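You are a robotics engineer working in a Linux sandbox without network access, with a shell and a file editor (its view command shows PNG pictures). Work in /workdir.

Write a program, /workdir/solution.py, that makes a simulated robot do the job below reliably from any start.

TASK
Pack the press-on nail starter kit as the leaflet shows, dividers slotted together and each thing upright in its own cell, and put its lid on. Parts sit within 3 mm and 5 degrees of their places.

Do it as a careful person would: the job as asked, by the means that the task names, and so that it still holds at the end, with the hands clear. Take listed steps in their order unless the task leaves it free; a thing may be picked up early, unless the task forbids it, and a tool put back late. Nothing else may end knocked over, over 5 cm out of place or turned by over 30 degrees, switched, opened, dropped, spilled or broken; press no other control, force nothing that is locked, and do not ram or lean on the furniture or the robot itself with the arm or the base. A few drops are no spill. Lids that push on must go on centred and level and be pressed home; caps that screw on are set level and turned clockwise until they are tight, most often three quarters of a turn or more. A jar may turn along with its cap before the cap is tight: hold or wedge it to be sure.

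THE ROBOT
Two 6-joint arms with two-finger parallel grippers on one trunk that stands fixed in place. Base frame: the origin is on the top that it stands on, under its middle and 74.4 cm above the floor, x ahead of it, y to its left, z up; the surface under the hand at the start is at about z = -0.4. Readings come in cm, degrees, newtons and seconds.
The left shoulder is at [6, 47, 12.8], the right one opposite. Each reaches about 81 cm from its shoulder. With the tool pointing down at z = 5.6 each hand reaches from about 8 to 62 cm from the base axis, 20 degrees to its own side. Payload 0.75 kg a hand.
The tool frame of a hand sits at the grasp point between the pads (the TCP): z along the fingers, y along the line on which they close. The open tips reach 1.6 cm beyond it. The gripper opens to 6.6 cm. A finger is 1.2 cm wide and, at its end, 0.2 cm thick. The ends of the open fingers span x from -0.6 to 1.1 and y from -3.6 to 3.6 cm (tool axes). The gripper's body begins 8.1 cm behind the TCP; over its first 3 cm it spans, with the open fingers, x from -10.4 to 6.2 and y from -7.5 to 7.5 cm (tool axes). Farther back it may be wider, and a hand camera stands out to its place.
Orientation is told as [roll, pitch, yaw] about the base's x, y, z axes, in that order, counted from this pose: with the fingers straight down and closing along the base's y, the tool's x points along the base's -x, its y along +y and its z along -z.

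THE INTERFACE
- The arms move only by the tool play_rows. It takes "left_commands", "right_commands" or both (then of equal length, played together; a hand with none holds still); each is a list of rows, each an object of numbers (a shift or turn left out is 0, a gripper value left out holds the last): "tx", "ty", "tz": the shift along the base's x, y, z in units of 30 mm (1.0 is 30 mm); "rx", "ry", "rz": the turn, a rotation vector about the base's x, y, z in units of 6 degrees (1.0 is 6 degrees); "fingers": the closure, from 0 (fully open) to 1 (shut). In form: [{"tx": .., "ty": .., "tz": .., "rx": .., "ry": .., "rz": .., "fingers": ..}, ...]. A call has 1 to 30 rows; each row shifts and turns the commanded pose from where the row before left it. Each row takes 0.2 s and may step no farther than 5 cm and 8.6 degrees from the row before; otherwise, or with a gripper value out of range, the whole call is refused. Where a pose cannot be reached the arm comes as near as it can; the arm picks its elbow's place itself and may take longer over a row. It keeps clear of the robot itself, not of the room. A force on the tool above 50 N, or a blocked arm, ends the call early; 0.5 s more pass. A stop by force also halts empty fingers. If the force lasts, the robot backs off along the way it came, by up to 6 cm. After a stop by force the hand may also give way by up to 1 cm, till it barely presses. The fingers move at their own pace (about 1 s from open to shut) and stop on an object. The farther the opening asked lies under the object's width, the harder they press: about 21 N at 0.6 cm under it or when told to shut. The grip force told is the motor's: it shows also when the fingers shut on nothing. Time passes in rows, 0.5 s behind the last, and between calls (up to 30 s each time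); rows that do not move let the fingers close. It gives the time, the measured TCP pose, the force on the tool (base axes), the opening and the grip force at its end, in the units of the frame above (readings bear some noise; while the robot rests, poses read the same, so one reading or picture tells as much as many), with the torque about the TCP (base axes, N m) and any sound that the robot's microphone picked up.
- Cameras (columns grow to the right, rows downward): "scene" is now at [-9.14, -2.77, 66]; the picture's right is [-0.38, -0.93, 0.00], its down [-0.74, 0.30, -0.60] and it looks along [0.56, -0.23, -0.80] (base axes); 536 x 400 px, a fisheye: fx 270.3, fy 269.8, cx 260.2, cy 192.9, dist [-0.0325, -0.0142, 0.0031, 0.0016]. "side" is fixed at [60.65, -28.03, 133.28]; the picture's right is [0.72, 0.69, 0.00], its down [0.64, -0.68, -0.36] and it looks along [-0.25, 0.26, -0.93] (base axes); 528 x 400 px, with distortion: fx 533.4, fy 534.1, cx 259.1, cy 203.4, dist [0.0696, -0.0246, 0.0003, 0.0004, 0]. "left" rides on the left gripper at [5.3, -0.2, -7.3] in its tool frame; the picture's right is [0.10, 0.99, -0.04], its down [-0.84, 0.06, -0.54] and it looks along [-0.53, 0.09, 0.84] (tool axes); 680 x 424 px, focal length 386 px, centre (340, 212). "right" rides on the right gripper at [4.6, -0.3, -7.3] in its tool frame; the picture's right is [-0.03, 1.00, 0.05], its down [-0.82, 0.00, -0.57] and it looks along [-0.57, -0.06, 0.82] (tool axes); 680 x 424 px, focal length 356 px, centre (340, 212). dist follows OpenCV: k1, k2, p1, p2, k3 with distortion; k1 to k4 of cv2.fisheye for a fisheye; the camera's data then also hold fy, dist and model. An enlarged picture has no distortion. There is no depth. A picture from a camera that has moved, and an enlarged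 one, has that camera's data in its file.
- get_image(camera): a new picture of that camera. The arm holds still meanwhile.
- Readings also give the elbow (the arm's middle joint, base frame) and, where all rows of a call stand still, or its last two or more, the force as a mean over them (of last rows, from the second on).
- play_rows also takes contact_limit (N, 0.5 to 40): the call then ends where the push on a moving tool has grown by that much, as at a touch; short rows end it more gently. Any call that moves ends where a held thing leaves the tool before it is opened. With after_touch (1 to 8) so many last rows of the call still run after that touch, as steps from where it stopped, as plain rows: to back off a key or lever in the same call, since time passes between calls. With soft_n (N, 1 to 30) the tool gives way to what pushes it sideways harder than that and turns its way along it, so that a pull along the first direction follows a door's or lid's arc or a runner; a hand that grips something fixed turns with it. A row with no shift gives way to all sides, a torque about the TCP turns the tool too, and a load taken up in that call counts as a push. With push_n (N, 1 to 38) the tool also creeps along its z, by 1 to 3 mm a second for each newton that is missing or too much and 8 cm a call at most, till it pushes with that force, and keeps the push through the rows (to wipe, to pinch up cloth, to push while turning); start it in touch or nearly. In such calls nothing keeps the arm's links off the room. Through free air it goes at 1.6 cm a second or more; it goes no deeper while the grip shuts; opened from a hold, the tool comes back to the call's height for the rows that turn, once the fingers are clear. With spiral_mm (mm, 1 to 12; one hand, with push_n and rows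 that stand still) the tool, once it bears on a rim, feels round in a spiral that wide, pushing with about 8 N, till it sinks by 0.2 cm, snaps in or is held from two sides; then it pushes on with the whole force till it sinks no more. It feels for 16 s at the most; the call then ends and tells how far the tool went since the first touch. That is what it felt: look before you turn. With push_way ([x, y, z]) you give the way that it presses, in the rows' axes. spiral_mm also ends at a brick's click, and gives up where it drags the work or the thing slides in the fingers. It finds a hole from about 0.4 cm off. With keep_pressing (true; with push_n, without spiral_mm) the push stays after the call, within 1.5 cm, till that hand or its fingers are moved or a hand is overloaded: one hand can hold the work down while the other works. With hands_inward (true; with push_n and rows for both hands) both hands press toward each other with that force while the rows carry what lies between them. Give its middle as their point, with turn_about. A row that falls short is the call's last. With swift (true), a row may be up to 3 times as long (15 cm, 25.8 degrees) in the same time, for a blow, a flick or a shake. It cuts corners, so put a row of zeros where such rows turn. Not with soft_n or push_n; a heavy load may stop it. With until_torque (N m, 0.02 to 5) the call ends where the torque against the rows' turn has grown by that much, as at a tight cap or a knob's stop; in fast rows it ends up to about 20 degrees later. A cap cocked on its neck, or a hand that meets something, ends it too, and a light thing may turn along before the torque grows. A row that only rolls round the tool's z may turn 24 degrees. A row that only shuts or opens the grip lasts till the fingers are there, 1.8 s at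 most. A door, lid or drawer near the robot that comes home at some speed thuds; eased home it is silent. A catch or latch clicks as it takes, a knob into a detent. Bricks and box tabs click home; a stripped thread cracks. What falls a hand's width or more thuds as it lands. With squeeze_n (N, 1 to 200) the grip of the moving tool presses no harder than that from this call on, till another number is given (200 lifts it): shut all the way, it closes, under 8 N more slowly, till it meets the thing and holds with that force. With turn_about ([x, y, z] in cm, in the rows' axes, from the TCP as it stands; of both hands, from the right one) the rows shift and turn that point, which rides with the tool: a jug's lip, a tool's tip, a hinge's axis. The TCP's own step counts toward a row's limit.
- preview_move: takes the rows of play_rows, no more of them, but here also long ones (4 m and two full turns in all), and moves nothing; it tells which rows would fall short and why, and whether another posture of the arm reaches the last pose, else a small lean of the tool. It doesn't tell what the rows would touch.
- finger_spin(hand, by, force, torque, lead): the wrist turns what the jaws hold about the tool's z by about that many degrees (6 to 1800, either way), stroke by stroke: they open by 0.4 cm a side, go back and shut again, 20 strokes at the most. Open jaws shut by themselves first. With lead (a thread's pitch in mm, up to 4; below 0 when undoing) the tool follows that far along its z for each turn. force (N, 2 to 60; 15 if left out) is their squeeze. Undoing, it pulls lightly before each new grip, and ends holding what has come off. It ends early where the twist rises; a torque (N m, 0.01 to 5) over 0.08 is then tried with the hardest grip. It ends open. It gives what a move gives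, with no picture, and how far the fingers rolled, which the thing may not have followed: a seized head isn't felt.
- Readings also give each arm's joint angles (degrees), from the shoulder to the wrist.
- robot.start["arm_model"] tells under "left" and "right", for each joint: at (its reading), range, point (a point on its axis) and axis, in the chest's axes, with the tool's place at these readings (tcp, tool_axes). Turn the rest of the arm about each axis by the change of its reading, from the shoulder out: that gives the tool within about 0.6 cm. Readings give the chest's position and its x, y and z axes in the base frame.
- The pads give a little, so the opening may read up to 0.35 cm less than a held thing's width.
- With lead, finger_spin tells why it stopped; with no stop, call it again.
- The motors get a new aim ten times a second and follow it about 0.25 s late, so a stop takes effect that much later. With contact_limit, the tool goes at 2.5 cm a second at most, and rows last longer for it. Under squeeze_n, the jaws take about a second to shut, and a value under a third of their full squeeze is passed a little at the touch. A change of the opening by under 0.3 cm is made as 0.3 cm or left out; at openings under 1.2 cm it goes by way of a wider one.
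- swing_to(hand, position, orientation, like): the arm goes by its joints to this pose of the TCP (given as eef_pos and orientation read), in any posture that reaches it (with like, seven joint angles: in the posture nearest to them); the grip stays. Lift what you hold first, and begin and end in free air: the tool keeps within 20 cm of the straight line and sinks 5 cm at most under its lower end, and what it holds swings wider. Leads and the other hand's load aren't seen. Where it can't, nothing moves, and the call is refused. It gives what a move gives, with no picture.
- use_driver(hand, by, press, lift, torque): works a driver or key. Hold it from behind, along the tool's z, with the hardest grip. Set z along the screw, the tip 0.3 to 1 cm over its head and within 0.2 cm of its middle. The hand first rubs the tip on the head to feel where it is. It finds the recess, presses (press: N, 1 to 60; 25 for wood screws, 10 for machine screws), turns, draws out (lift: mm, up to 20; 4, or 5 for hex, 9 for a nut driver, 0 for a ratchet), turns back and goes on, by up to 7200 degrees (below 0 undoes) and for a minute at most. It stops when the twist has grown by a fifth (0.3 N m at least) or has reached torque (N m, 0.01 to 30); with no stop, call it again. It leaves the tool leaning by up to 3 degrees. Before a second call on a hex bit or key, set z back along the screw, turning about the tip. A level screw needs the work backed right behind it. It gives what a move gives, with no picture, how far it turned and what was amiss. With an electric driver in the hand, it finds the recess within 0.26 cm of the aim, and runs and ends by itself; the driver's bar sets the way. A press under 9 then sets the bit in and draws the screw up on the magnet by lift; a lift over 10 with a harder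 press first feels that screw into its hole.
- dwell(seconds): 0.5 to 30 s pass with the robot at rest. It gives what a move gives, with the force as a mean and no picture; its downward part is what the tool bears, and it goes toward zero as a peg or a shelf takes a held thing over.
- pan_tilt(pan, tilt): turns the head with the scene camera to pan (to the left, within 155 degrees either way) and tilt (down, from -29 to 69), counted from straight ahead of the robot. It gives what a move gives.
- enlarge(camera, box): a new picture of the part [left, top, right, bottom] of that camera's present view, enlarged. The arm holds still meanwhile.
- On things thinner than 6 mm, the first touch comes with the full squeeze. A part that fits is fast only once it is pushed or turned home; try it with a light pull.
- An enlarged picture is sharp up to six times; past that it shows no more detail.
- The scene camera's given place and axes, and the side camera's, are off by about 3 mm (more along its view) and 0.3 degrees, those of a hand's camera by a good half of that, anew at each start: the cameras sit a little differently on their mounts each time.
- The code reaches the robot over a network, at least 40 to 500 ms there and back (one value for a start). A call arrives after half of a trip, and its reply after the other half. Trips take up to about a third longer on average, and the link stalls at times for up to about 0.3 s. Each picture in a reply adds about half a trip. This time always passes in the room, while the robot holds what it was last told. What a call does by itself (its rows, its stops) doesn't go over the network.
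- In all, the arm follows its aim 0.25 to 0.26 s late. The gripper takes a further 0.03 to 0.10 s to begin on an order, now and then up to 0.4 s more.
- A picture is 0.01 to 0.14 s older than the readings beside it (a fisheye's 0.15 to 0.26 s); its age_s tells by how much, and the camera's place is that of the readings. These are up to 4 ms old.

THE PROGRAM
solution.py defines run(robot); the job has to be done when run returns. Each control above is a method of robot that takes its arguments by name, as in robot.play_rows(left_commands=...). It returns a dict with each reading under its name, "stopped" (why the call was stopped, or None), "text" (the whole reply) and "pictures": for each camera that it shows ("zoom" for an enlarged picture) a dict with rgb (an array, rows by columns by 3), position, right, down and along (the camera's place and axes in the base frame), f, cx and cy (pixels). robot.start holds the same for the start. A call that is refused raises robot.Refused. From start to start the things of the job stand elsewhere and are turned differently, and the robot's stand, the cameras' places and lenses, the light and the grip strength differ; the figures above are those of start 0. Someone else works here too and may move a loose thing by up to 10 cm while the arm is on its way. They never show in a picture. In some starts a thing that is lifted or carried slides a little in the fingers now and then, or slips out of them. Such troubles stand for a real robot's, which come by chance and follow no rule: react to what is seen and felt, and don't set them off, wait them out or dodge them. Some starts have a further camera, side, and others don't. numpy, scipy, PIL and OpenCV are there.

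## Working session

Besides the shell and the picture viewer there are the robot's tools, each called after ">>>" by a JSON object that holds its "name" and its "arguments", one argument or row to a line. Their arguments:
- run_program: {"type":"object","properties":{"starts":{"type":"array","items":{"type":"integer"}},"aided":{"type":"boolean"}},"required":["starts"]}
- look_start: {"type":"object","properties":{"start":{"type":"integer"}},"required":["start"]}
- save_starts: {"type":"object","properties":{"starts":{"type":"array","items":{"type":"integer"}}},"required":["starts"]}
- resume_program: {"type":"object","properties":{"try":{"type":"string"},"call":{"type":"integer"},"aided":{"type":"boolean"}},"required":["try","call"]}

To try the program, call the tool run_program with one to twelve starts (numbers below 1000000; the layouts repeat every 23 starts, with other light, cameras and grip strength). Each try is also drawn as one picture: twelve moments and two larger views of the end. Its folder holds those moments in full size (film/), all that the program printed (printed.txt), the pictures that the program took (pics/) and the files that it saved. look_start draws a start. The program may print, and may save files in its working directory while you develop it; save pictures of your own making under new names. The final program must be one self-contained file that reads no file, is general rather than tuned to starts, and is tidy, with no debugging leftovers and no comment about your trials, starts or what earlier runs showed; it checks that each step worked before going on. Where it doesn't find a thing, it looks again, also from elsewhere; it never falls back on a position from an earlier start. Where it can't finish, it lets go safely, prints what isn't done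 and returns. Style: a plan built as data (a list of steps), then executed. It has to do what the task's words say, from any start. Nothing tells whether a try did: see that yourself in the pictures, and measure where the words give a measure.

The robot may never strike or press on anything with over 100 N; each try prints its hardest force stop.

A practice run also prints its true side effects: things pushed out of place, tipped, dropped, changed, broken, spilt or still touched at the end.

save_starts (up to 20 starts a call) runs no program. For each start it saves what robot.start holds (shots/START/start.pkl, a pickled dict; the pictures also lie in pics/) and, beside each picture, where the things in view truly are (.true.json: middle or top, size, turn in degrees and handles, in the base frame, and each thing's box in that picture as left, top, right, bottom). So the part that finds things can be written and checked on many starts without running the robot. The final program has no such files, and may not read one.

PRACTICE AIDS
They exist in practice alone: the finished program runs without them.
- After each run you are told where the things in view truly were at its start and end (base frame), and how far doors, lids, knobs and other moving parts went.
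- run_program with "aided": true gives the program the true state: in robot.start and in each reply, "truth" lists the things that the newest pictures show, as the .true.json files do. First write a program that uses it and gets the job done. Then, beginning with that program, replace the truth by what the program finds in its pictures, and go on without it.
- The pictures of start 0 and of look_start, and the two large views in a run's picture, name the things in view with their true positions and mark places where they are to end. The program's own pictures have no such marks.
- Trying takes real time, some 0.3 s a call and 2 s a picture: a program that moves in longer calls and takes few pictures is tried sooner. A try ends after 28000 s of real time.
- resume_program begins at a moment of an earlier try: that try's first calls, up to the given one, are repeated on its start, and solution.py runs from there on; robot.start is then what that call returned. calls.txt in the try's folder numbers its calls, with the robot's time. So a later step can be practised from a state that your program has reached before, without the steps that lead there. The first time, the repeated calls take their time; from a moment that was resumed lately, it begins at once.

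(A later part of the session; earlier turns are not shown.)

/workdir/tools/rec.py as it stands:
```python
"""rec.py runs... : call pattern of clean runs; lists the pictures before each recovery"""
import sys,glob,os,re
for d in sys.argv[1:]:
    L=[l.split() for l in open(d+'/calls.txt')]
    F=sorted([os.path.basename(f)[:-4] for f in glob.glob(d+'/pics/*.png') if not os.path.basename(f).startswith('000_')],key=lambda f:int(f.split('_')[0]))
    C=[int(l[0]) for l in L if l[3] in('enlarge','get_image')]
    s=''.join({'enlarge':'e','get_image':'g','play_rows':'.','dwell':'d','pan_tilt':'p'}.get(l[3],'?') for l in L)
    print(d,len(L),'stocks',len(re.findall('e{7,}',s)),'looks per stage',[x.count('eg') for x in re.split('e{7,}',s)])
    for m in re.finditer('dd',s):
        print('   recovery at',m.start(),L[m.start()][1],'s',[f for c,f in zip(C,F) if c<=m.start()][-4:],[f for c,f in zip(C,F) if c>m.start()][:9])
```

```bash
cd /workdir && cp final.py final_032.py && python3 tools/rec.py runs/032_* | cut -c1-260; cat src/45_plan.py; sed -n '/def free_spots/,/^class Job/p' src/50_job.py
```

```text
runs/032_start160 626 stocks 9 looks per stage [0, 10, 6, 21, 37, 12, 5, 12, 7, 0]
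   recovery at 387 462.5 s ['421_zoom', '422_left', '424_zoom', '425_left'] ['430_zoom', '431_zoom', '432_zoom', '433_zoom', '434_zoom', '435_zoom', '436_zoom', '437_zoom', '439_left']
runs/032_start161 608 stocks 9 looks per stage [0, 7, 5, 6, 21, 48, 5, 12, 5, 0]
   recovery at 35 94.8 s ['039_zoom', '040_left', '043_zoom', '044_left'] ['049_zoom', '050_zoom', '051_zoom', '052_zoom', '053_zoom', '054_zoom', '055_zoom', '056_left', '059_zoom']
runs/032_start162 701 stocks 19 looks per stage [0, 10, 6, 21, 13, 0, 0, 0, 48, 0, 0, 0, 0, 0, 0, 0, 0, 0, 0, 0]
   recovery at 315 404.1 s ['342_zoom', '344_left', '346_left', '349_left'] ['354_zoom', '355_zoom', '356_zoom', '357_zoom', '358_zoom', '359_zoom', '360_zoom', '361_zoom', '364_zoom']
   recovery at 326 415.4 s ['358_zoom', '359_zoom', '360_zoom', '361_zoom'] ['364_zoom', '365_zoom', '366_zoom', '367_zoom', '368_zoom', '369_zoom', '370_zoom', '371_zoom', '374_zoom']
   recovery at 336 422.9 s ['368_zoom', '369_zoom', '370_zoom', '371_zoom'] ['374_zoom', '375_zoom', '376_zoom', '377_zoom', '378_zoom', '379_zoom', '380_zoom', '381_zoom', '386_zoom']
   recovery at 346 430.5 s ['378_zoom', '379_zoom', '380_zoom', '381_zoom'] ['386_zoom', '387_left', '395_zoom', '396_left', '398_zoom', '399_left', '402_zoom', '403_left', '407_zoom']
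   recovery at 599 708.8 s ['641_zoom', '642_zoom', '643_zoom', '644_zoom'] ['647_zoom', '648_zoom', '649_zoom', '650_zoom', '651_zoom', '652_zoom', '653_zoom', '654_zoom', '657_zoom']
   recovery at 609 716.5 s ['651_zoom', '652_zoom', '653_zoom', '654_zoom'] ['657_zoom', '658_zoom', '659_zoom', '660_zoom', '661_zoom', '662_zoom', '663_zoom', '664_zoom', '667_zoom']
   recovery at 619 724.2 s ['661_zoom', '662_zoom', '663_zoom', '664_zoom'] ['667_zoom', '668_zoom', '669_zoom', '670_zoom', '671_zoom', '672_zoom', '673_zoom', '674_zoom', '677_zoom']
   recovery at 629 731.9 s ['671_zoom', '672_zoom', '673_zoom', '674_zoom'] ['677_zoom', '678_zoom', '679_zoom', '680_zoom', '681_zoom', '682_zoom', '683_zoom', '684_zoom', '688_zoom']
   recovery at 639 739.4 s ['681_zoom', '682_zoom', '683_zoom', '684_zoom'] ['688_zoom', '689_zoom', '690_zoom', '691_zoom', '692_zoom', '693_zoom', '694_zoom', '695_zoom', '698_zoom']
   recovery at 649 747.1 s ['692_zoom', '693_zoom', '694_zoom', '695_zoom'] ['698_zoom', '699_zoom', '700_zoom', '701_zoom', '702_zoom', '703_zoom', '704_zoom', '705_zoom', '708_zoom']
   recovery at 659 755.0 s ['702_zoom', '703_zoom', '704_zoom', '705_zoom'] ['708_zoom', '709_zoom', '710_zoom', '711_zoom', '712_zoom', '713_zoom', '714_zoom', '715_zoom', '718_zoom']
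   recovery at 669 762.7 s ['712_zoom', '713_zoom', '714_zoom', '715_zoom'] ['718_zoom', '719_zoom', '720_zoom', '721_zoom', '722_zoom', '723_zoom', '724_zoom', '725_zoom', '728_zoom']
   recovery at 679 770.4 s ['722_zoom', '723_zoom', '724_zoom', '725_zoom'] ['728_zoom', '729_zoom', '730_zoom', '731_zoom', '732_zoom', '733_zoom', '734_zoom', '735_zoom', '739_zoom']
   recovery at 689 778.1 s ['732_zoom', '733_zoom', '734_zoom', '735_zoom'] ['739_zoom', '740_zoom', '741_zoom', '742_zoom', '743_zoom', '744_zoom', '745_zoom', '746_zoom']
   recovery at 699 781.5 s ['743_zoom', '744_zoom', '745_zoom', '746_zoom'] []
runs/032_start163 643 stocks 8 looks per stage [0, 10, 6, 30, 48, 5, 12, 5, 0]
runs/032_start164 691 stocks 9 looks per stage [0, 10, 6, 21, 7, 54, 5, 12, 5, 0]
   recovery at 237 383.9 s ['266_zoom', '267_left', '269_zoom', '270_left'] ['274_zoom', '275_zoom', '276_zoom', '277_zoom', '278_zoom', '279_zoom', '280_zoom', '281_zoom', '284_left']
runs/032_start165 757 stocks 8 looks per stage [0, 10, 6, 35, 63, 5, 12, 5, 0]
runs/032_start166 611 stocks 8 looks per stage [0, 10, 6, 21, 48, 5, 12, 5, 0]
runs/032_start167 642 stocks 8 looks per stage [0, 10, 6, 28, 48, 5, 12, 5, 0]
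runs/032_start168 612 stocks 8 looks per stage [0, 10, 6, 21, 48, 5, 12, 5, 0]
runs/032_start169 445 stocks 18 looks per stage [0, 10, 6, 28, 0, 0, 0, 0, 0, 0, 0, 0, 0, 0, 0, 0, 0, 0, 0]
   recovery at 292 570.0 s ['320_zoom', '321_right', '326_zoom', '327_right'] ['331_zoom', '332_zoom', '333_zoom', '334_zoom', '335_zoom', '336_zoom', '337_zoom', '338_zoom', '341_zoom']
   recovery at 303 579.9 s ['335_zoom', '336_zoom', '337_zoom', '338_zoom'] ['341_zoom', '342_zoom', '343_zoom', '344_zoom', '345_zoom', '346_zoom', '347_zoom', '349_zoom', '352_zoom']
   recovery at 313 585.9 s ['345_zoom', '346_zoom', '347_zoom', '349_zoom'] ['352_zoom', '353_zoom', '354_zoom', '355_zoom', '356_zoom', '357_zoom', '358_zoom', '359_zoom', '362_zoom']
   recovery at 323 591.9 s ['356_zoom', '357_zoom', '358_zoom', '359_zoom'] ['362_zoom', '363_zoom', '364_zoom', '365_zoom', '366_zoom', '367_zoom', '368_zoom', '369_zoom', '372_zoom']
   recovery at 333 598.0 s ['366_zoom', '367_zoom', '368_zoom', '369_zoom'] ['372_zoom', '373_zoom', '374_zoom', '375_zoom', '376_zoom', '377_zoom', '378_zoom', '379_zoom', '382_zoom']
   recovery at 343 604.1 s ['376_zoom', '377_zoom', '378_zoom', '379_zoom'] ['382_zoom', '383_zoom', '384_zoom', '385_zoom', '386_zoom', '387_zoom', '388_zoom', '389_zoom', '392_zoom']
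   recovery at 353 610.2 s ['386_zoom', '387_zoom', '388_zoom', '389_zoom'] ['392_zoom', '393_zoom', '394_zoom', '395_zoom', '396_zoom', '397_zoom', '398_zoom', '399_zoom', '403_zoom']
   recovery at 363 616.2 s ['396_zoom', '397_zoom', '398_zoom', '399_zoom'] ['403_zoom', '404_zoom', '405_zoom', '406_zoom', '407_zoom', '408_zoom', '409_zoom', '410_zoom', '413_zoom']
   recovery at 373 622.3 s ['407_zoom', '408_zoom', '409_zoom', '410_zoom'] ['413_zoom', '414_zoom', '415_zoom', '416_zoom', '417_zoom', '418_zoom', '419_zoom', '420_zoom', '423_zoom']
   recovery at 383 628.3 s ['417_zoom', '418_zoom', '419_zoom', '420_zoom'] ['423_zoom', '424_zoom', '425_zoom', '426_zoom', '427_zoom', '428_zoom', '429_zoom', '430_zoom', '433_zoom']
   recovery at 393 634.2 s ['427_zoom', '428_zoom', '429_zoom', '430_zoom'] ['433_zoom', '434_zoom', '435_zoom', '436_zoom', '437_zoom', '438_zoom', '439_zoom', '440_zoom', '443_zoom']
   recovery at 403 640.3 s ['437_zoom', '438_zoom', '439_zoom', '440_zoom'] ['443_zoom', '444_zoom', '445_zoom', '446_zoom', '447_zoom', '448_zoom', '449_zoom', '450_zoom', '454_zoom']
   recovery at 413 646.5 s ['447_zoom', '448_zoom', '449_zoom', '450_zoom'] ['454_zoom', '455_zoom', '456_zoom', '457_zoom', '458_zoom', '459_zoom', '460_zoom', '461_zoom', '464_zoom']
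   recovery at 423 652.5 s ['458_zoom', '459_zoom', '460_zoom', '461_zoom'] ['464_zoom', '465_zoom', '466_zoom', '467_zoom', '468_zoom', '469_zoom', '470_zoom', '471_zoom', '474_zoom']
   recovery at 433 658.5 s ['468_zoom', '469_zoom', '470_zoom', '471_zoom'] ['474_zoom', '475_zoom', '476_zoom', '477_zoom', '478_zoom', '479_zoom', '480_zoom', '481_zoom']
   recovery at 443 662.8 s ['478_zoom', '479_zoom', '480_zoom', '481_zoom'] []


# ---------------------------------------------------------------- choosing grasps and ways

# pose: the tool in the part's frame; opening: of the fingers before and after they hold it; squeeze: in N.
Grasp = namedtuple("Grasp", "pose width opening squeeze", defaults=[200])
# A pose to leave a part in, at an extra cost, coming down by some rise.
End = namedtuple("End", "extra pose rise step")
# before: the other arm's route to the source, if that is in the air.
Route = namedtuple("Route", "cost arm grasp source destination end before", defaults=[None] * 6)
BULK_POINTS = np.vstack([np.linspace(*BULK.points[ends], 6) for ends in BULK.ends])
FINGER_SECTIONS = np.vstack([np.linspace(*FINGER[:2], 10), np.linspace(*FINGER[1:3], 4)[1:], FINGER[3]])
FINE_SECTIONS = np.vstack([np.linspace(*ends, 70) for ends in zip(FINGER, FINGER[1:])])
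PADS = at(PAD_MIDDLE, 0, TIP - 0.6)


def alike(part, pose):
    """All poses in which the part looks as it does in this one."""
    turns = part.kind.turns or 24
    return [pose @ at(yaw=2 * np.pi * k / turns) for k in range(turns)]


def both_fingers(opening, sections=FINGER_SECTIONS):
    return np.vstack([finger_points(opening, side, sections) for side in SIDES])


def grasps(part, any_way):
    """The ways of holding a part: from above by its grips, or any way that its shape allows."""
    flips = (0, np.pi) if part.kind.turns == 1 or any_way and part.kind.turns == 2 else (0,)
    grips, tilts = part.kind.grips, (0, 12, -12, 24, -24, 34, -34)
    if any_way:
        grips, tilts = grips + part.kind.spare_grips, range(-180, 180, 10)
    for grip, flip, tilt in itertools.product(grips, flips, tilts):
        spot = at(*(part.scale - 1) * grip.spot[:3, 3]) @ grip.spot @ at(yaw=flip)
        pose = spot @ twist([0, 0, 0, 0, tilt * DEG, 0]) @ DOWN @ at(-PAD_MIDDLE, 0, grip.depth - TIP)
        width = grip.width * part.scale
        if part.shape.distance(apply(pose, np.vstack([both_fingers(width + 0.2), BULK_POINTS]))).min() > 0:
            yield Grasp(pose, width, max(width + 0.7, 1.3), 6 if grip is EDGE_GRIP else 200)


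def strain(arm, pose):
    """How awkward a tool pose is for an arm; infinite if it is out of its range."""
    _, _, bend, roll, pitch, spin = np.abs(arm.calibration.solve(pose)) / DEG
    if not (24 < bend < 135 and roll < 110 and 22 < pitch < 119 and spin < 165):
        return np.inf
    return (max(45 - bend, 0) / 12) ** 2 + (max(35 - pitch, 0) / 10) ** 2 + (max(spin - 150, 0) / 15) ** 2


def gripper_shape(opening):
    return Shape([(solid, None) for solid in BULK.solids]
                 + [(finger_points(opening, side, ends), None) for side in SIDES for ends in zip(FINGER, FINGER[1:])])


def crowding(pose, opening, obstacles):
    """How poor a tool pose is for the room that it leaves; infinite if there is none."""
    finger_room = clearance(apply(pose, both_fingers(opening)), obstacles, 0.6)
    if -0.08 < finger_room < 0.4:
        # A thin wall may pass between the first, sparse points.
        finger_room = clearance(apply(pose, both_fingers(opening, FINE_SECTIONS)), obstacles, finger_room)
    bulk_room = clearance(apply(pose, BULK_POINTS), obstacles, 2.5)
    if finger_room <= -0.08 or bulk_room < 0.6:
        return np.inf
    return ((0.6 - finger_room) / 0.4) ** 4 + (2.5 - bulk_room) ** 2


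class Planner:
    """Weighs the ways of moving one part, with everything else where it is now."""

    def __init__(self, scene, arms, part):
        self.arms, self.part, self.costs = arms, part, {}
        table = Body(at(z=scene.table), Shape([block((-20, 90), (-70, 70), (-5, -0.2))]))
        self.obstacles = scene.others(part) + [Body(np.eye(4), STANDS), table]

    def cost(self, arm, pose, opening, rise):
        """How poor a pose is for gripping or letting go, if the tool must rise so far from it."""
        key = (arm.hand, pose.round(3).tobytes(), opening, rise)
        if key not in self.costs:
            lean = np.arccos(np.clip(-pose[2, 2], -1, 1))
            cost = max(strain(arm, pose), strain(arm, at(z=rise) @ pose)) if lean < 62 * DEG else np.inf
            if cost < np.inf:
                housing_in_view = max(unit(pose[:2, 3] + [9, 0]) @ unit(pose[:2, 0]) + 0.4, 0)
                cost += crowding(pose, opening, self.obstacles) + (lean / (28 * DEG)) ** 2
                cost += 1.2 * housing_in_view ** 2 + 0.1 * (1 + pose[0, 0])
            self.costs[key] = cost
        return self.costs[key]

    def best_end(self, arm, grasp, ends):
        """The least cost of a grasp at any of the ends, with the part's pose and the end for it."""
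        return min(((end.extra + self.cost(arm, pose @ grasp.pose, grasp.opening, end.rise), pose, end)
                    for end in ends for pose in alike(self.part, end.pose)), key=FIRST)

    def takes(self, source, holder):
        """The beginnings of all routes from a pose, the cheapest first."""
        if holder:
            return [Route(0, holder, holder.grasp._replace(pose=inverse(self.part.pose)), source)]
        routes = []
        for arm, grasp in itertools.product(self.arms, grasps(self.part, source[2, 2] < np.cos(4 * DEG))):
            cost, start, _ = self.best_end(arm, grasp, [End(0, source, 7.0, None)])
            if cost < np.inf:
                routes.append(Route(cost, arm, grasp, start))
        return sorted(routes, key=FIRST)

    def finished(self, take, ends):
        cost, destination, end = self.best_end(take.arm, take.grasp, ends)
        return take._replace(cost=take.cost + cost, destination=destination, end=end)

    def route(self, source, ends, holder=None):
        """The best arm and grasp for taking the part from a pose to one of the ends."""
        best = Route(np.inf)
        for take in self.takes(source, holder):
            if take.cost < best.cost:
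                best = min(best, self.finished(take, ends), key=FIRST)
        return best

    def relay(self, source, ends, holder=None):
        """The best route on which one hand holds the part out in the air, and the other takes it on."""
        best, onward = Route(np.inf), {}
        meeting = at(23, 0, 13 + self.part.shape.radius)
        for give in self.takes(source, holder)[:40]:
            taker = next(arm for arm in self.arms if arm is not give.arm)
            if taker not in onward:
                onward[taker] = [self.finished(Route(0, taker, grasp), ends) for grasp in grasps(self.part, False)]
            giver = Body(give.grasp.pose, gripper_shape(give.grasp.opening))
            for route, turn in itertools.product(onward[taker], alike(self.part, np.eye(4))):
                tool = turn @ route.grasp.pose
                if give.cost + route.cost < best.cost and abs(tool[:3, 2] @ giver.pose[:3, 2]) < 0.6:
                    up = -unit(tool[:3, 2] + giver.pose[:3, 2])
                    left = unit(giver.pose[:3, 2] - tool[:3, 2]) * np.sign(taker.linkage.shoulder[1])
                    pose = meeting @ block_diag([np.cross(left, up), left, up], 1) @ at(*-self.part.shape.middle)
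                    cost = give.cost + route.cost + crowding(tool, route.grasp.opening, [giver])
                    cost += strain(give.arm, pose @ giver.pose) + strain(taker, pose @ tool)
                    relay = route._replace(cost=cost, source=pose @ turn, before=give._replace(destination=pose))
                    best = min(best, relay, key=FIRST)
        return best._replace(cost=best.cost + 10)


def lowest(pose, points):
    return apply(pose, points)[:, 2].min()


def sweep(arm, load, start, end):
    """Joint angles for a smooth swing between two poses on which no point of the load dips."""
    first, last = arm.calibration.solve(start), arm.calibration.solve(end)
    turn = np.abs(last - first) / DEG
    count = int(1.3 * max(norm(end[:3, 3] - start[:3, 3]) / 3.8, (turn[0] + turn[5]) / 8, turn.max() / 7)) + 1
    path = []
    for time in np.arange(1, count + 1) / count:
        share = time - np.sin(2 * np.pi * time) / 20
        pose = arm.calibration.pose(first + share * (last - first))
        pose[2, 3] += (1 - share) * lowest(start, load) + share * lowest(end, load) - lowest(pose, load)
        path.append(arm.calibration.solve(pose))
    return path


def way(scene, arm, end):
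    """Joint angles that take the tool up, over everything and clear of the leaflet, and down to a pose."""
    load = np.vstack([both_fingers(arm.opening, FINGER), BULK_POINTS])
    if arm.held:
        load = np.vstack([load, apply(arm.held.pose, arm.held.shape.points)])
    standing = scene.others(arm.tool)
    tall = [body for body in standing if body.name == "leaflet"] + [Body(np.eye(4), STANDS)]
    top = max([body.points()[:, 2].max() for body in standing if body not in tall], default=0)
    start = arm.tool.pose
    first, last = (at(z=max(top + 2 - lowest(pose, load), 0)) @ pose for pose in (start, end))
    best = (-np.inf, None)
    for back in (0, 5, 10, 15):
        turning_x = max(first[0, 3], last[0, 3]) - back
        detour = [at(x=turning_x - pose[0, 3]) @ pose for pose in (first, last) if pose[0, 3] > turning_x]
        stops = [first, *detour, last]
        path = [q for ends in zip(stops, stops[1:]) for q in sweep(arm, load, *ends)]
        room = [clearance(apply(arm.calibration.pose(q), load), tall, 3.0) for q in path]
        best = max(best, (min(room) - 0.05 * back, path), key=FIRST)
        if min(room) == 3.0:
            break
    rise = arm.line(start, first, 1.2) if first[2, 3] > start[2, 3] else []
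    sink = arm.line(last, end, 1.2) if last[2, 3] > end[2, 3] else []
    return rise + best[1] + sink
    def free_spots(self, part):
        """Poses on the bare table, between the arms, where a part can wait for another grasp."""
        scene, view = self.scene, self.head.reference
        steep = norm(slopes(view, 1.0).reshape(*view.clear.shape, -1))
        cell = 0.25
        rough = lookup(cv2.dilate(steep, np.ones((3, 3))), map_pixels(view, scene.table, cell)) > 0.1
        room = ndimage.distance_transform_edt(~rough) * cell
        rows, columns = np.nonzero(room[::4, ::4] > 1.5)
        places = MAP_CORNER + np.c_[columns, rows]
        stretch = np.max([norm(places - arm.linkage.shoulder[:2]) for arm in self.arms], 0)
        order = np.argsort(stretch + 3 * np.maximum(13 - norm(places), 0))
        foot = np.array(list(itertools.product(*np.linspace(part.shape.low, part.shape.high, 5).T[:2], [0])))
        others = scene.others(part)
        spots = []
        for place, yaw in itertools.product(places[order[:600]], np.array([90, 60, 120]) * DEG):
            pose = at(*place, scene.table, yaw)
            points = apply(pose, foot)
            if (len(spots) < 8 and all(norm(spot[:2, 3] - place) > 3.5 for spot in spots)
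                    and lookup(room, (points[:, :2] - MAP_CORNER) / cell).min() > 1.0
                    and clearance(points + UP, others, 2.0) == 2.0):
                spots.append(pose)
        return spots


# ---------------------------------------------------------------- doing the job

# Where to aim, beside a gate's middle, in one attempt after the other.
NUDGES = 0.1 * np.array([(0, 0), (0, 0), (0, 1), (0, -1), (1, 0), (-1, 0)])


class Job(Bench):
```

View /workdir/runs/032_start162/film.png

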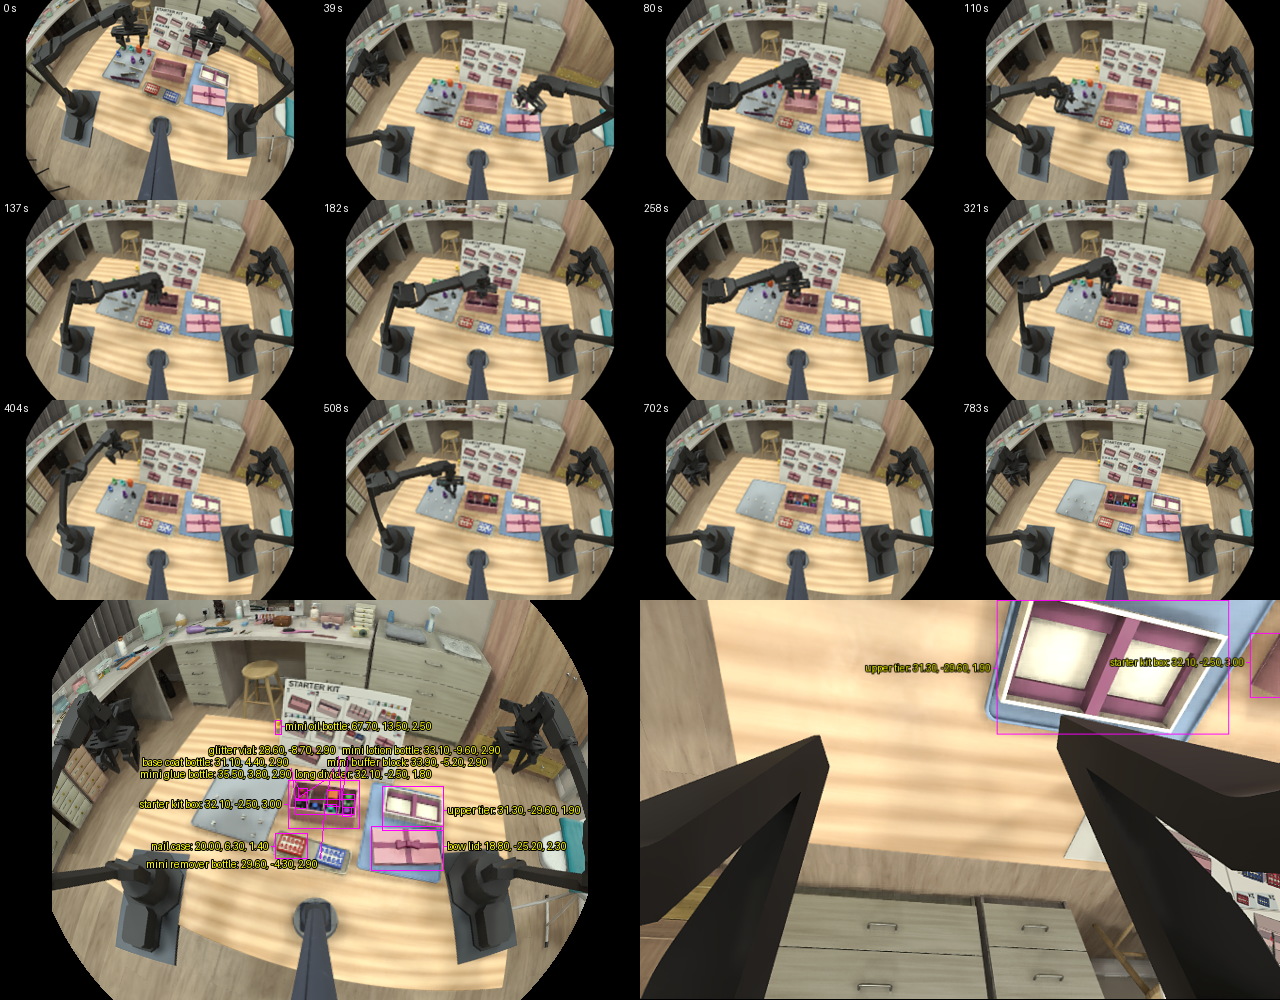

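View /workdir/runs/032_start169/film.png

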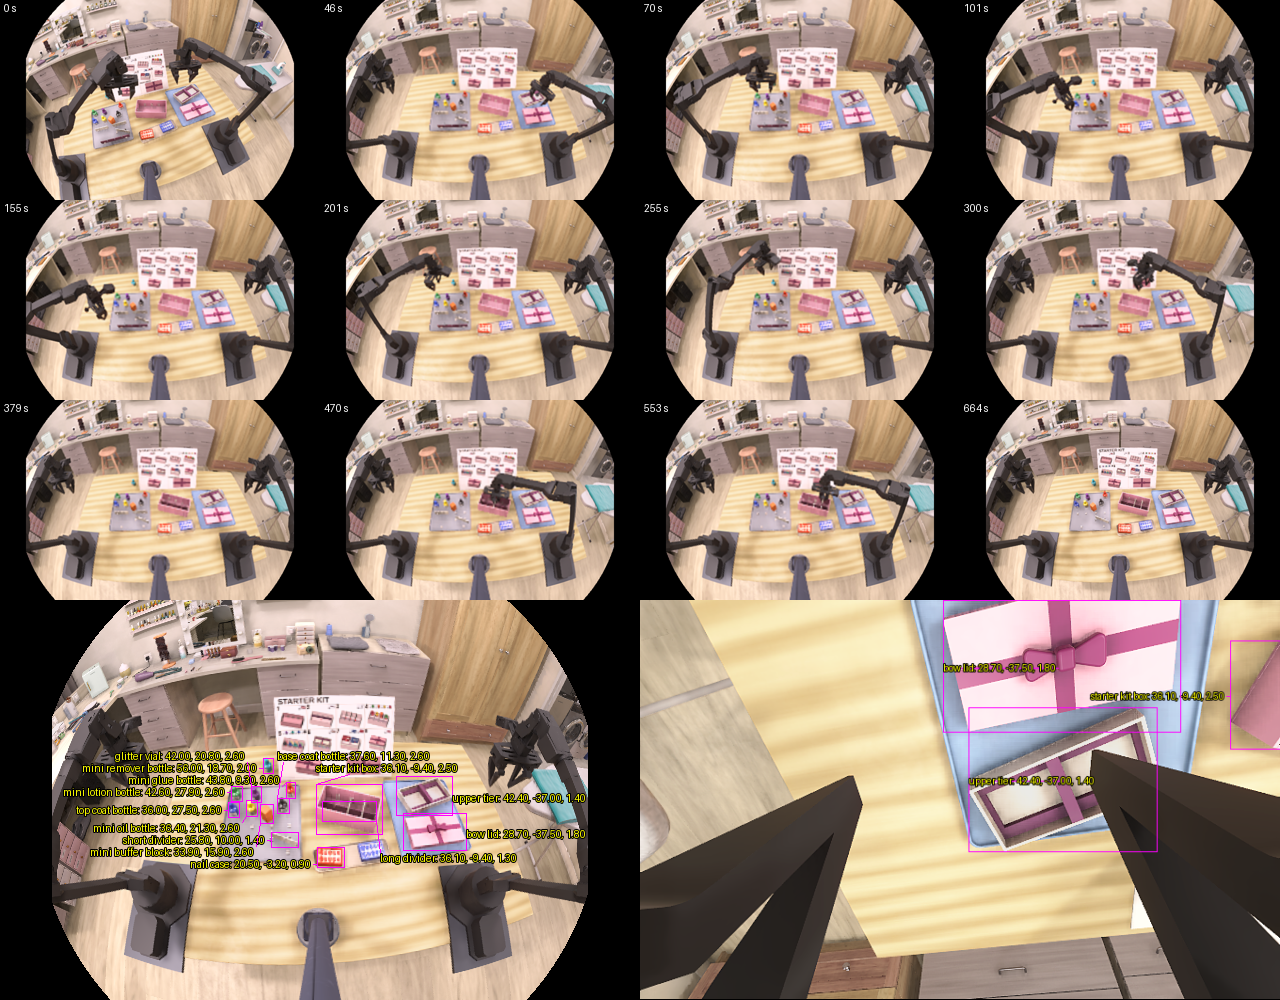

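```bash
cd /workdir && sed -n '/def recognise/,/def take_stock/p' src/50_job.py; cat src/37_hunt.py; ls runs/032_start169/pics | grep png | sed -n 30,125p | sed 's/.png//' | tr '\n' ' '; ls runs/032_start162/pics | grep -E "^3[0-5].*png" | sed 's/.png//' | tr '\n' ' '
```

```text
    def recognise(self, view, parts):
        """Looks for parts whose colours have not been learnt yet, in one likely glare and hue after the other."""
        for light in ((0, 0), (0.45, 0), (0.9, 0), (0.2, 0.35), (0.2, -0.35), (0.2, 0)):
            for part in self.missing(parts):
                self.scene.tones.update({material: tones_of(material, *light) for material in part.shape.materials})
            self.search(view, parts, SURE)

    def search(self, view, parts, least):
        """Looks all over a head view for those parts that are missing. They must stand, and show so well."""
        wanted = self.missing(parts)
        for part in wanted:
            last_seen = part.pose
            if find(self.scene, view, part) > least:
                self.scene.bodies.append(part)
            else:
                part.pose = last_seen
        for part in wanted:
            if part in self.scene.bodies:
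                set_down(self.scene, view, part)

    def seek(self, view, part, refuted):
        """Looks all over a head view for a standing part, until a hand camera shows it at the same place."""
        scene, last_seen = self.scene, part.pose
        least = (1.4 if part.kind is SHORT_DIVIDER else 0.8) * PRESENT
        while len(refuted) < 6 and find(scene, view, part, refuted) > 0.8 * PRESENT:
            set_down(scene, view, part)
            guess, hand = Body(part.pose, part.shape), self.peer(part.middle(), 0)
            follow_shift(scene, (hand, view), part)
            fit(scene, [(view, part), (hand, part)], {part: self.looseness(part)}, (12, 8, 5, 3))
            if min(presence(scene, view, part), presence(scene, hand, part)) > least:
                scene.bodies.append(part)
                learn_tones(scene, view, part)
                return
            refuted.append(guess)
            part.pose = last_seen
        part.pose = last_seen

    def hover(self, arm, point, yaw, height):
        """Brings a hand camera to where it looks at a point, or as near as the arm easily reaches."""
        shoulder = arm.linkage.shoulder[:2]
        reach = point[:2] - 5 * np.array([np.cos(yaw), np.sin(yaw)]) - shoulder
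        reach = np.maximum(reach, (10, -np.inf))
        self.travel(arm, at(*shoulder + unit(reach) * np.clip(norm(reach), 24, 54), height, yaw) @ DOWN)

    def peer(self, point, turn):
        """A view of a point from the nearer empty hand, turned aside from the line of its arm."""
        arm = min(self.arms, key=lambda arm: (bool(arm.held), norm(point - arm.linkage.shoulder)))
        x, y, _ = point - arm.linkage.shoulder
        self.hover(arm, point, np.arctan2(y, max(x, 10)) + turn, 14 + point[2] / 2)
        view = self.head.balanced(self.hand_view(arm))
        view.attach(None)
        free = {view: spread(view, 0.1, 0.1, 0.3 * DEG, 0.3 * DEG)}
        fit(self.scene, [(view, part) for part in self.scene.bodies[1:]], free)
        return view

    def hunt(self, panorama, part):
        """Looks for a part in any pose with the hand cameras: where it seems to be, and then elsewhere."""
        scene, box, earlier = self.scene, self.parts["box"], copy.deepcopy(self.last_in_order)
        if part in self.last_points:
            earlier.hide(self.last_points[part], 1)
        sightings, guessed, tried = Sightings(scene, part, panorama, earlier), [part.pose], []
        if find(scene, panorama, part) and sightings.merit() > PRESENT:
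            guessed.insert(0, part.pose)
        lookouts = [apply(pose, part.shape.middle) for pose in guessed]
        lookouts += list(box.middle() + [(0, 0, 0), (0, 22, 0), (0, -22, 0), (8, 0, 0)])
        best, part.lit = (1.3 * PRESENT, guessed[-1]), 0.0
        for lookout in lookouts:
            sightings.add(self.peer(lookout * [1, 1, 0.5], 0))
            tried.append(sightings.likeliest(lookout, tried))
            for side in SIDES:
                sightings.add(self.peer(tried[-1], side * 90 * DEG))
            best = max(best, (sightings.pin_down(tried[-1], guessed), part.pose), key=FIRST)
            if best[0] > 2 * PRESENT:
                break
        part.pose = best[1]
        if part.pose is not guessed[-1]:
            scene.bodies.append(part)
            self.astray.add(part)
            if np.all(np.abs(apply(inverse(box.pose), part.middle()))[:2] < box.shape.high[:2]):
                part.attach(box)

    def note(self, view):
        """Keeps a panorama in which all is in order, to tell later what has changed."""
        map_ground(self.scene, view)
        self.last_in_order, self.last_points = view, {part: part.points() for part in self.scene.bodies}

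    def lose(self, part, astray=True):
        """Notes that a part has to be looked for. If it is astray, it may have tumbled."""
        self.scene.bodies.remove(part)
        part.attach(None)
        if astray:
            self.astray.add(part)

    def take_stock(self):


class Sightings:
    """What several views tell about a part that may lie anywhere, in any pose."""

    STRIDE = 3
    # The change of tone of a thing inside the box.
    BOXED = np.array([-0.35, 0.12, 0.08])

    def __init__(self, scene, part, panorama, earlier):
        self.scene, self.part, self.charts = scene, part, {}
        self.random = np.random.default_rng(0)
        faces = np.vstack([scene.tones[material] for material in sorted(set(part.shape.materials))])
        self.tones = faces if len(faces) > 2 else np.vstack([faces, faces + self.BOXED])
        seen = tone(panorama.rgb)
        unchanged = np.clip(1.5 - norm(seen - tone(earlier.rgb)) / 0.07, 0, 1) * earlier.clear
        self.commonness = [min(0.08 + 10 * likeness(seen[::9, ::9], face).mean(), 0.5) for face in self.tones]
        self.add(panorama, unchanged)

    def add(self, view, unchanged=None):
        """Charts where a view shows the part's colours, unless known things or an earlier view explain them."""
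        for solid in STANDS.solids:
            view.hide(solid, 8)
        pixels = np.stack(np.meshgrid(*[np.arange(0.0, size, self.STRIDE) for size in view.size]), -1)
        depth, expected = self.scene.render(view, pixels.reshape(-1, 2), self.scene.bodies)
        seen = tone(lookup(view.rgb, pixels))
        explained = np.max([likeness(seen, np.roll(expected.reshape(seen.shape), shift, (0, 1)))
                            for shift in square_grid(2, 2)], 0)
        own = np.stack([likeness(seen, face) for face in self.tones], -1)
        marks = np.max(own / (own + 3 * explained[..., None] + self.commonness), -1)
        marks -= 0.15 * explained + 0.25 * np.exp(-10 * own.max(-1))
        if unchanged is not None:
            marks -= (marks + 0.5) * lookup(unchanged, pixels)
        marks *= lookup(uncovered(view, [body for body in self.scene.bodies if body.name == "leaflet"]), pixels)
        self.charts[view] = np.dstack([marks, np.minimum(depth, 200).reshape(marks.shape)]).astype(np.float32)

    def likeliest(self, near, tried):
        """The place where the views best agree on the part, rather near one point and away from those tried."""
        spans = zip([*MAP_CORNER, self.scene.table + 0.5], [*MAP_SIZE, 12])
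        points = np.stack(np.meshgrid(*[np.arange(low, low + size, 0.7) for low, size in spans]), -1)
        votes = 0
        for view, chart in self.charts.items():
            marks, depth = np.moveaxis(lookup(chart, view.project(points) / self.STRIDE), -1, 0)
            votes += marks * (norm(points - view.world()[:3, 3]) < depth)
        blur = self.part.shape.radius / 3
        scores = ndimage.gaussian_filter(np.maximum(votes, 0) ** 3, (blur, blur, 1)) / (20 + norm(points - near))
        for place in tried:
            scores[norm(points - place) < 2] = 0
        return points.reshape(-1, 3)[scores.argmax()]

    def outlines(self, place, groups=8, members=48):
        """Poses near a place in which the part best covers its colours, by several random searches."""
        shape, random, count = self.part.shape, self.random, groups * members
        samples = random.uniform(shape.low, shape.high, (6000, 3))
        samples = 0.95 * (samples[np.abs(shape.distance(samples) + 0.15) < 0.15][:220] - shape.middle)
        windows = []
        for view, chart in self.charts.items():
            cell = shape.radius / 7 * view.f / norm(place - view.world()[:3, 3])
            pixels = view.project(place) + cell * (square_grid(16, 1)[:, None] + square_grid(0.35, 0.33))
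            marks, depth = lookup(chart, pixels / self.STRIDE).T
            windows += [(view, cell, marks.mean(0), np.median(depth, 0))] * bool(marks.any())

        def cover(turns, places):
            points = samples @ turns.transpose(0, 2, 1) + places[:, None]
            total = 20 * np.minimum(points[..., 2].min(1) - self.scene.table, 0)
            for view, cell, marks, depth in windows:
                cells = np.clip((view.project(points) - view.project(place)) / cell + 16.5, 0, 32).astype(int) @ [1, 33]
                shown = norm(points - view.world()[:3, 3]) < depth[cells] + 0.2
                covered = np.zeros((count, len(marks)), np.float32)
                covered[np.nonzero(shown)[0], cells[shown]] = 1
                total += covered @ marks
            return total

        turns, places = Rotation.random(count, random).as_matrix(), np.tile(place, (count, 1))
        scores = cover(turns, places)
        for turn, size in enumerate(np.geomspace(1, 0.1, 50)):
            new_turns = Rotation.from_rotvec(random.normal(0, 0.3 * size, places.shape)).as_matrix() @ turns
            new_places = places + random.normal(0, 0.2 * shape.radius * size, places.shape)
            new_scores = cover(new_turns, new_places)
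            better = new_scores > scores
            turns[better], places[better], scores[better] = new_turns[better], new_places[better], new_scores[better]
            if turn >= 12 and turn % 3 == 0:
                ranks = np.argsort(-scores.reshape(groups, members)) + members * np.arange(groups)[:, None]
                kept = np.repeat(ranks[:, :members // 2], 2)
                turns, places, scores = turns[kept], places[kept], scores[kept]
        return [at(*places[k]) @ block_diag(turns[k], 1) @ at(*-shape.middle)
                for k in members * np.argsort(-scores[::members])]

    def merit(self):
        """The part's presence in the views that show it best, less if other things explain what they show."""
        marks = [lookup(chart, shown_pixels(self.scene, view, self.part)[0] / self.STRIDE)[:, 0]
                 for view, chart in self.charts.items()]
        shown = np.mean(sorted(presence(self.scene, view, self.part) for view in self.charts)[-3:])
        return shown * np.clip(np.mean(np.hstack([0, *marks])) / 0.2, 0, 1)

    def pin_down(self, place, guessed):
        """Leaves the part in its best pose near a place or below a guessed pose, and returns its merit there."""
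        scene, part, middle = self.scene, self.part, at(*self.part.shape.middle)
        poses = self.outlines(place)
        flips = [middle @ twist([0, 0, 0, *np.pi * axis]) @ inverse(middle) for axis in np.eye(3)]
        poses += [pose @ flip for pose in poses[:2] for flip in flips]
        poses += [at(*(poses[0] @ middle)[:2, 3], scene.table + FLOOR, yaw_of(poses[0]))]
        poses += [at(z=-fall) @ pose for pose in guessed for fall in np.arange(0, pose[2, 3] - scene.table + 1, 1.0)]
        found = []
        for part.pose in poses:
            for reaches in ((12, 8), (6, 4, 3, 2)):
                fit(scene, [(view, part) for view in self.charts], {part: spread(part, 0.4, 0.4, 0.15, 0.15)}, reaches)
            merit, detail = self.merit(), sum(support(view, scene.edges(view, part)).sum() for view in self.charts)
            found.append((merit * detail ** 0.35 * (1 + 0.05 * part.pose[2, 2]), merit, part.pose))
        _, merit, part.pose = max(found, key=FIRST)
        if part.name == "buffer block" and part.pose[2, 2] < 0:
            part.pose = part.pose @ flips[0]
        if not part.tumbled() or not part.kind.turns:
            x, y = part.pose[:2, 0 if part.kind.turns else 2]
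            lean = twist([0, 0, 0, 0, part.tilt() * part.tumbled(), 0])
            part.pose = at(*part.middle(), np.arctan2(y, x)) @ lean @ inverse(middle)
        return merit
045_left 047_zoom 048_left 051_zoom 052_left 055_zoom 056_zoom 057_zoom 058_zoom 059_zoom 060_zoom 061_zoom 062_zoom 065_left 067_left 070_left 073_left 076_left 079_left 082_left 085_left 087_left 091_left 095_right 099_left 102_left 105_left 107_left 111_left 114_right 118_left 122_left 126_right 129_left 133_left 138_zoom 139_right 146_zoom 147_right 149_zoom 150_right 155_zoom 156_right 160_zoom 161_right 166_zoom 167_right 170_zoom 171_zoom 172_zoom 173_zoom 174_zoom 175_zoom 176_zoom 177_zoom 180_zoom 181_left 190_zoom 191_left 193_zoom 194_left 200_zoom 201_left 207_zoom 208_left 211_zoom 212_left 217_zoom 218_left 221_zoom 222_right 229_zoom 230_right 232_zoom 233_right 239_zoom 240_right 243_zoom 244_right 247_zoom 248_right 254_zoom 255_right 258_zoom 259_left 267_zoom 268_left 270_zoom 271_left 276_zoom 277_left 281_zoom 282_left 285_zoom 286_left 292_zoom 302_zoom 303_left 307_zoom 308_left 314_zoom 315_left 319_zoom 320_left 335_zoom 336_zoom 337_zoom 338_zoom 339_zoom 340_zoom 341_zoom 342_zoom 344_left 346_left 349_left 354_zoom 355_zoom 356_zoom 357_zoom 358_zoom 359_zoom 
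```

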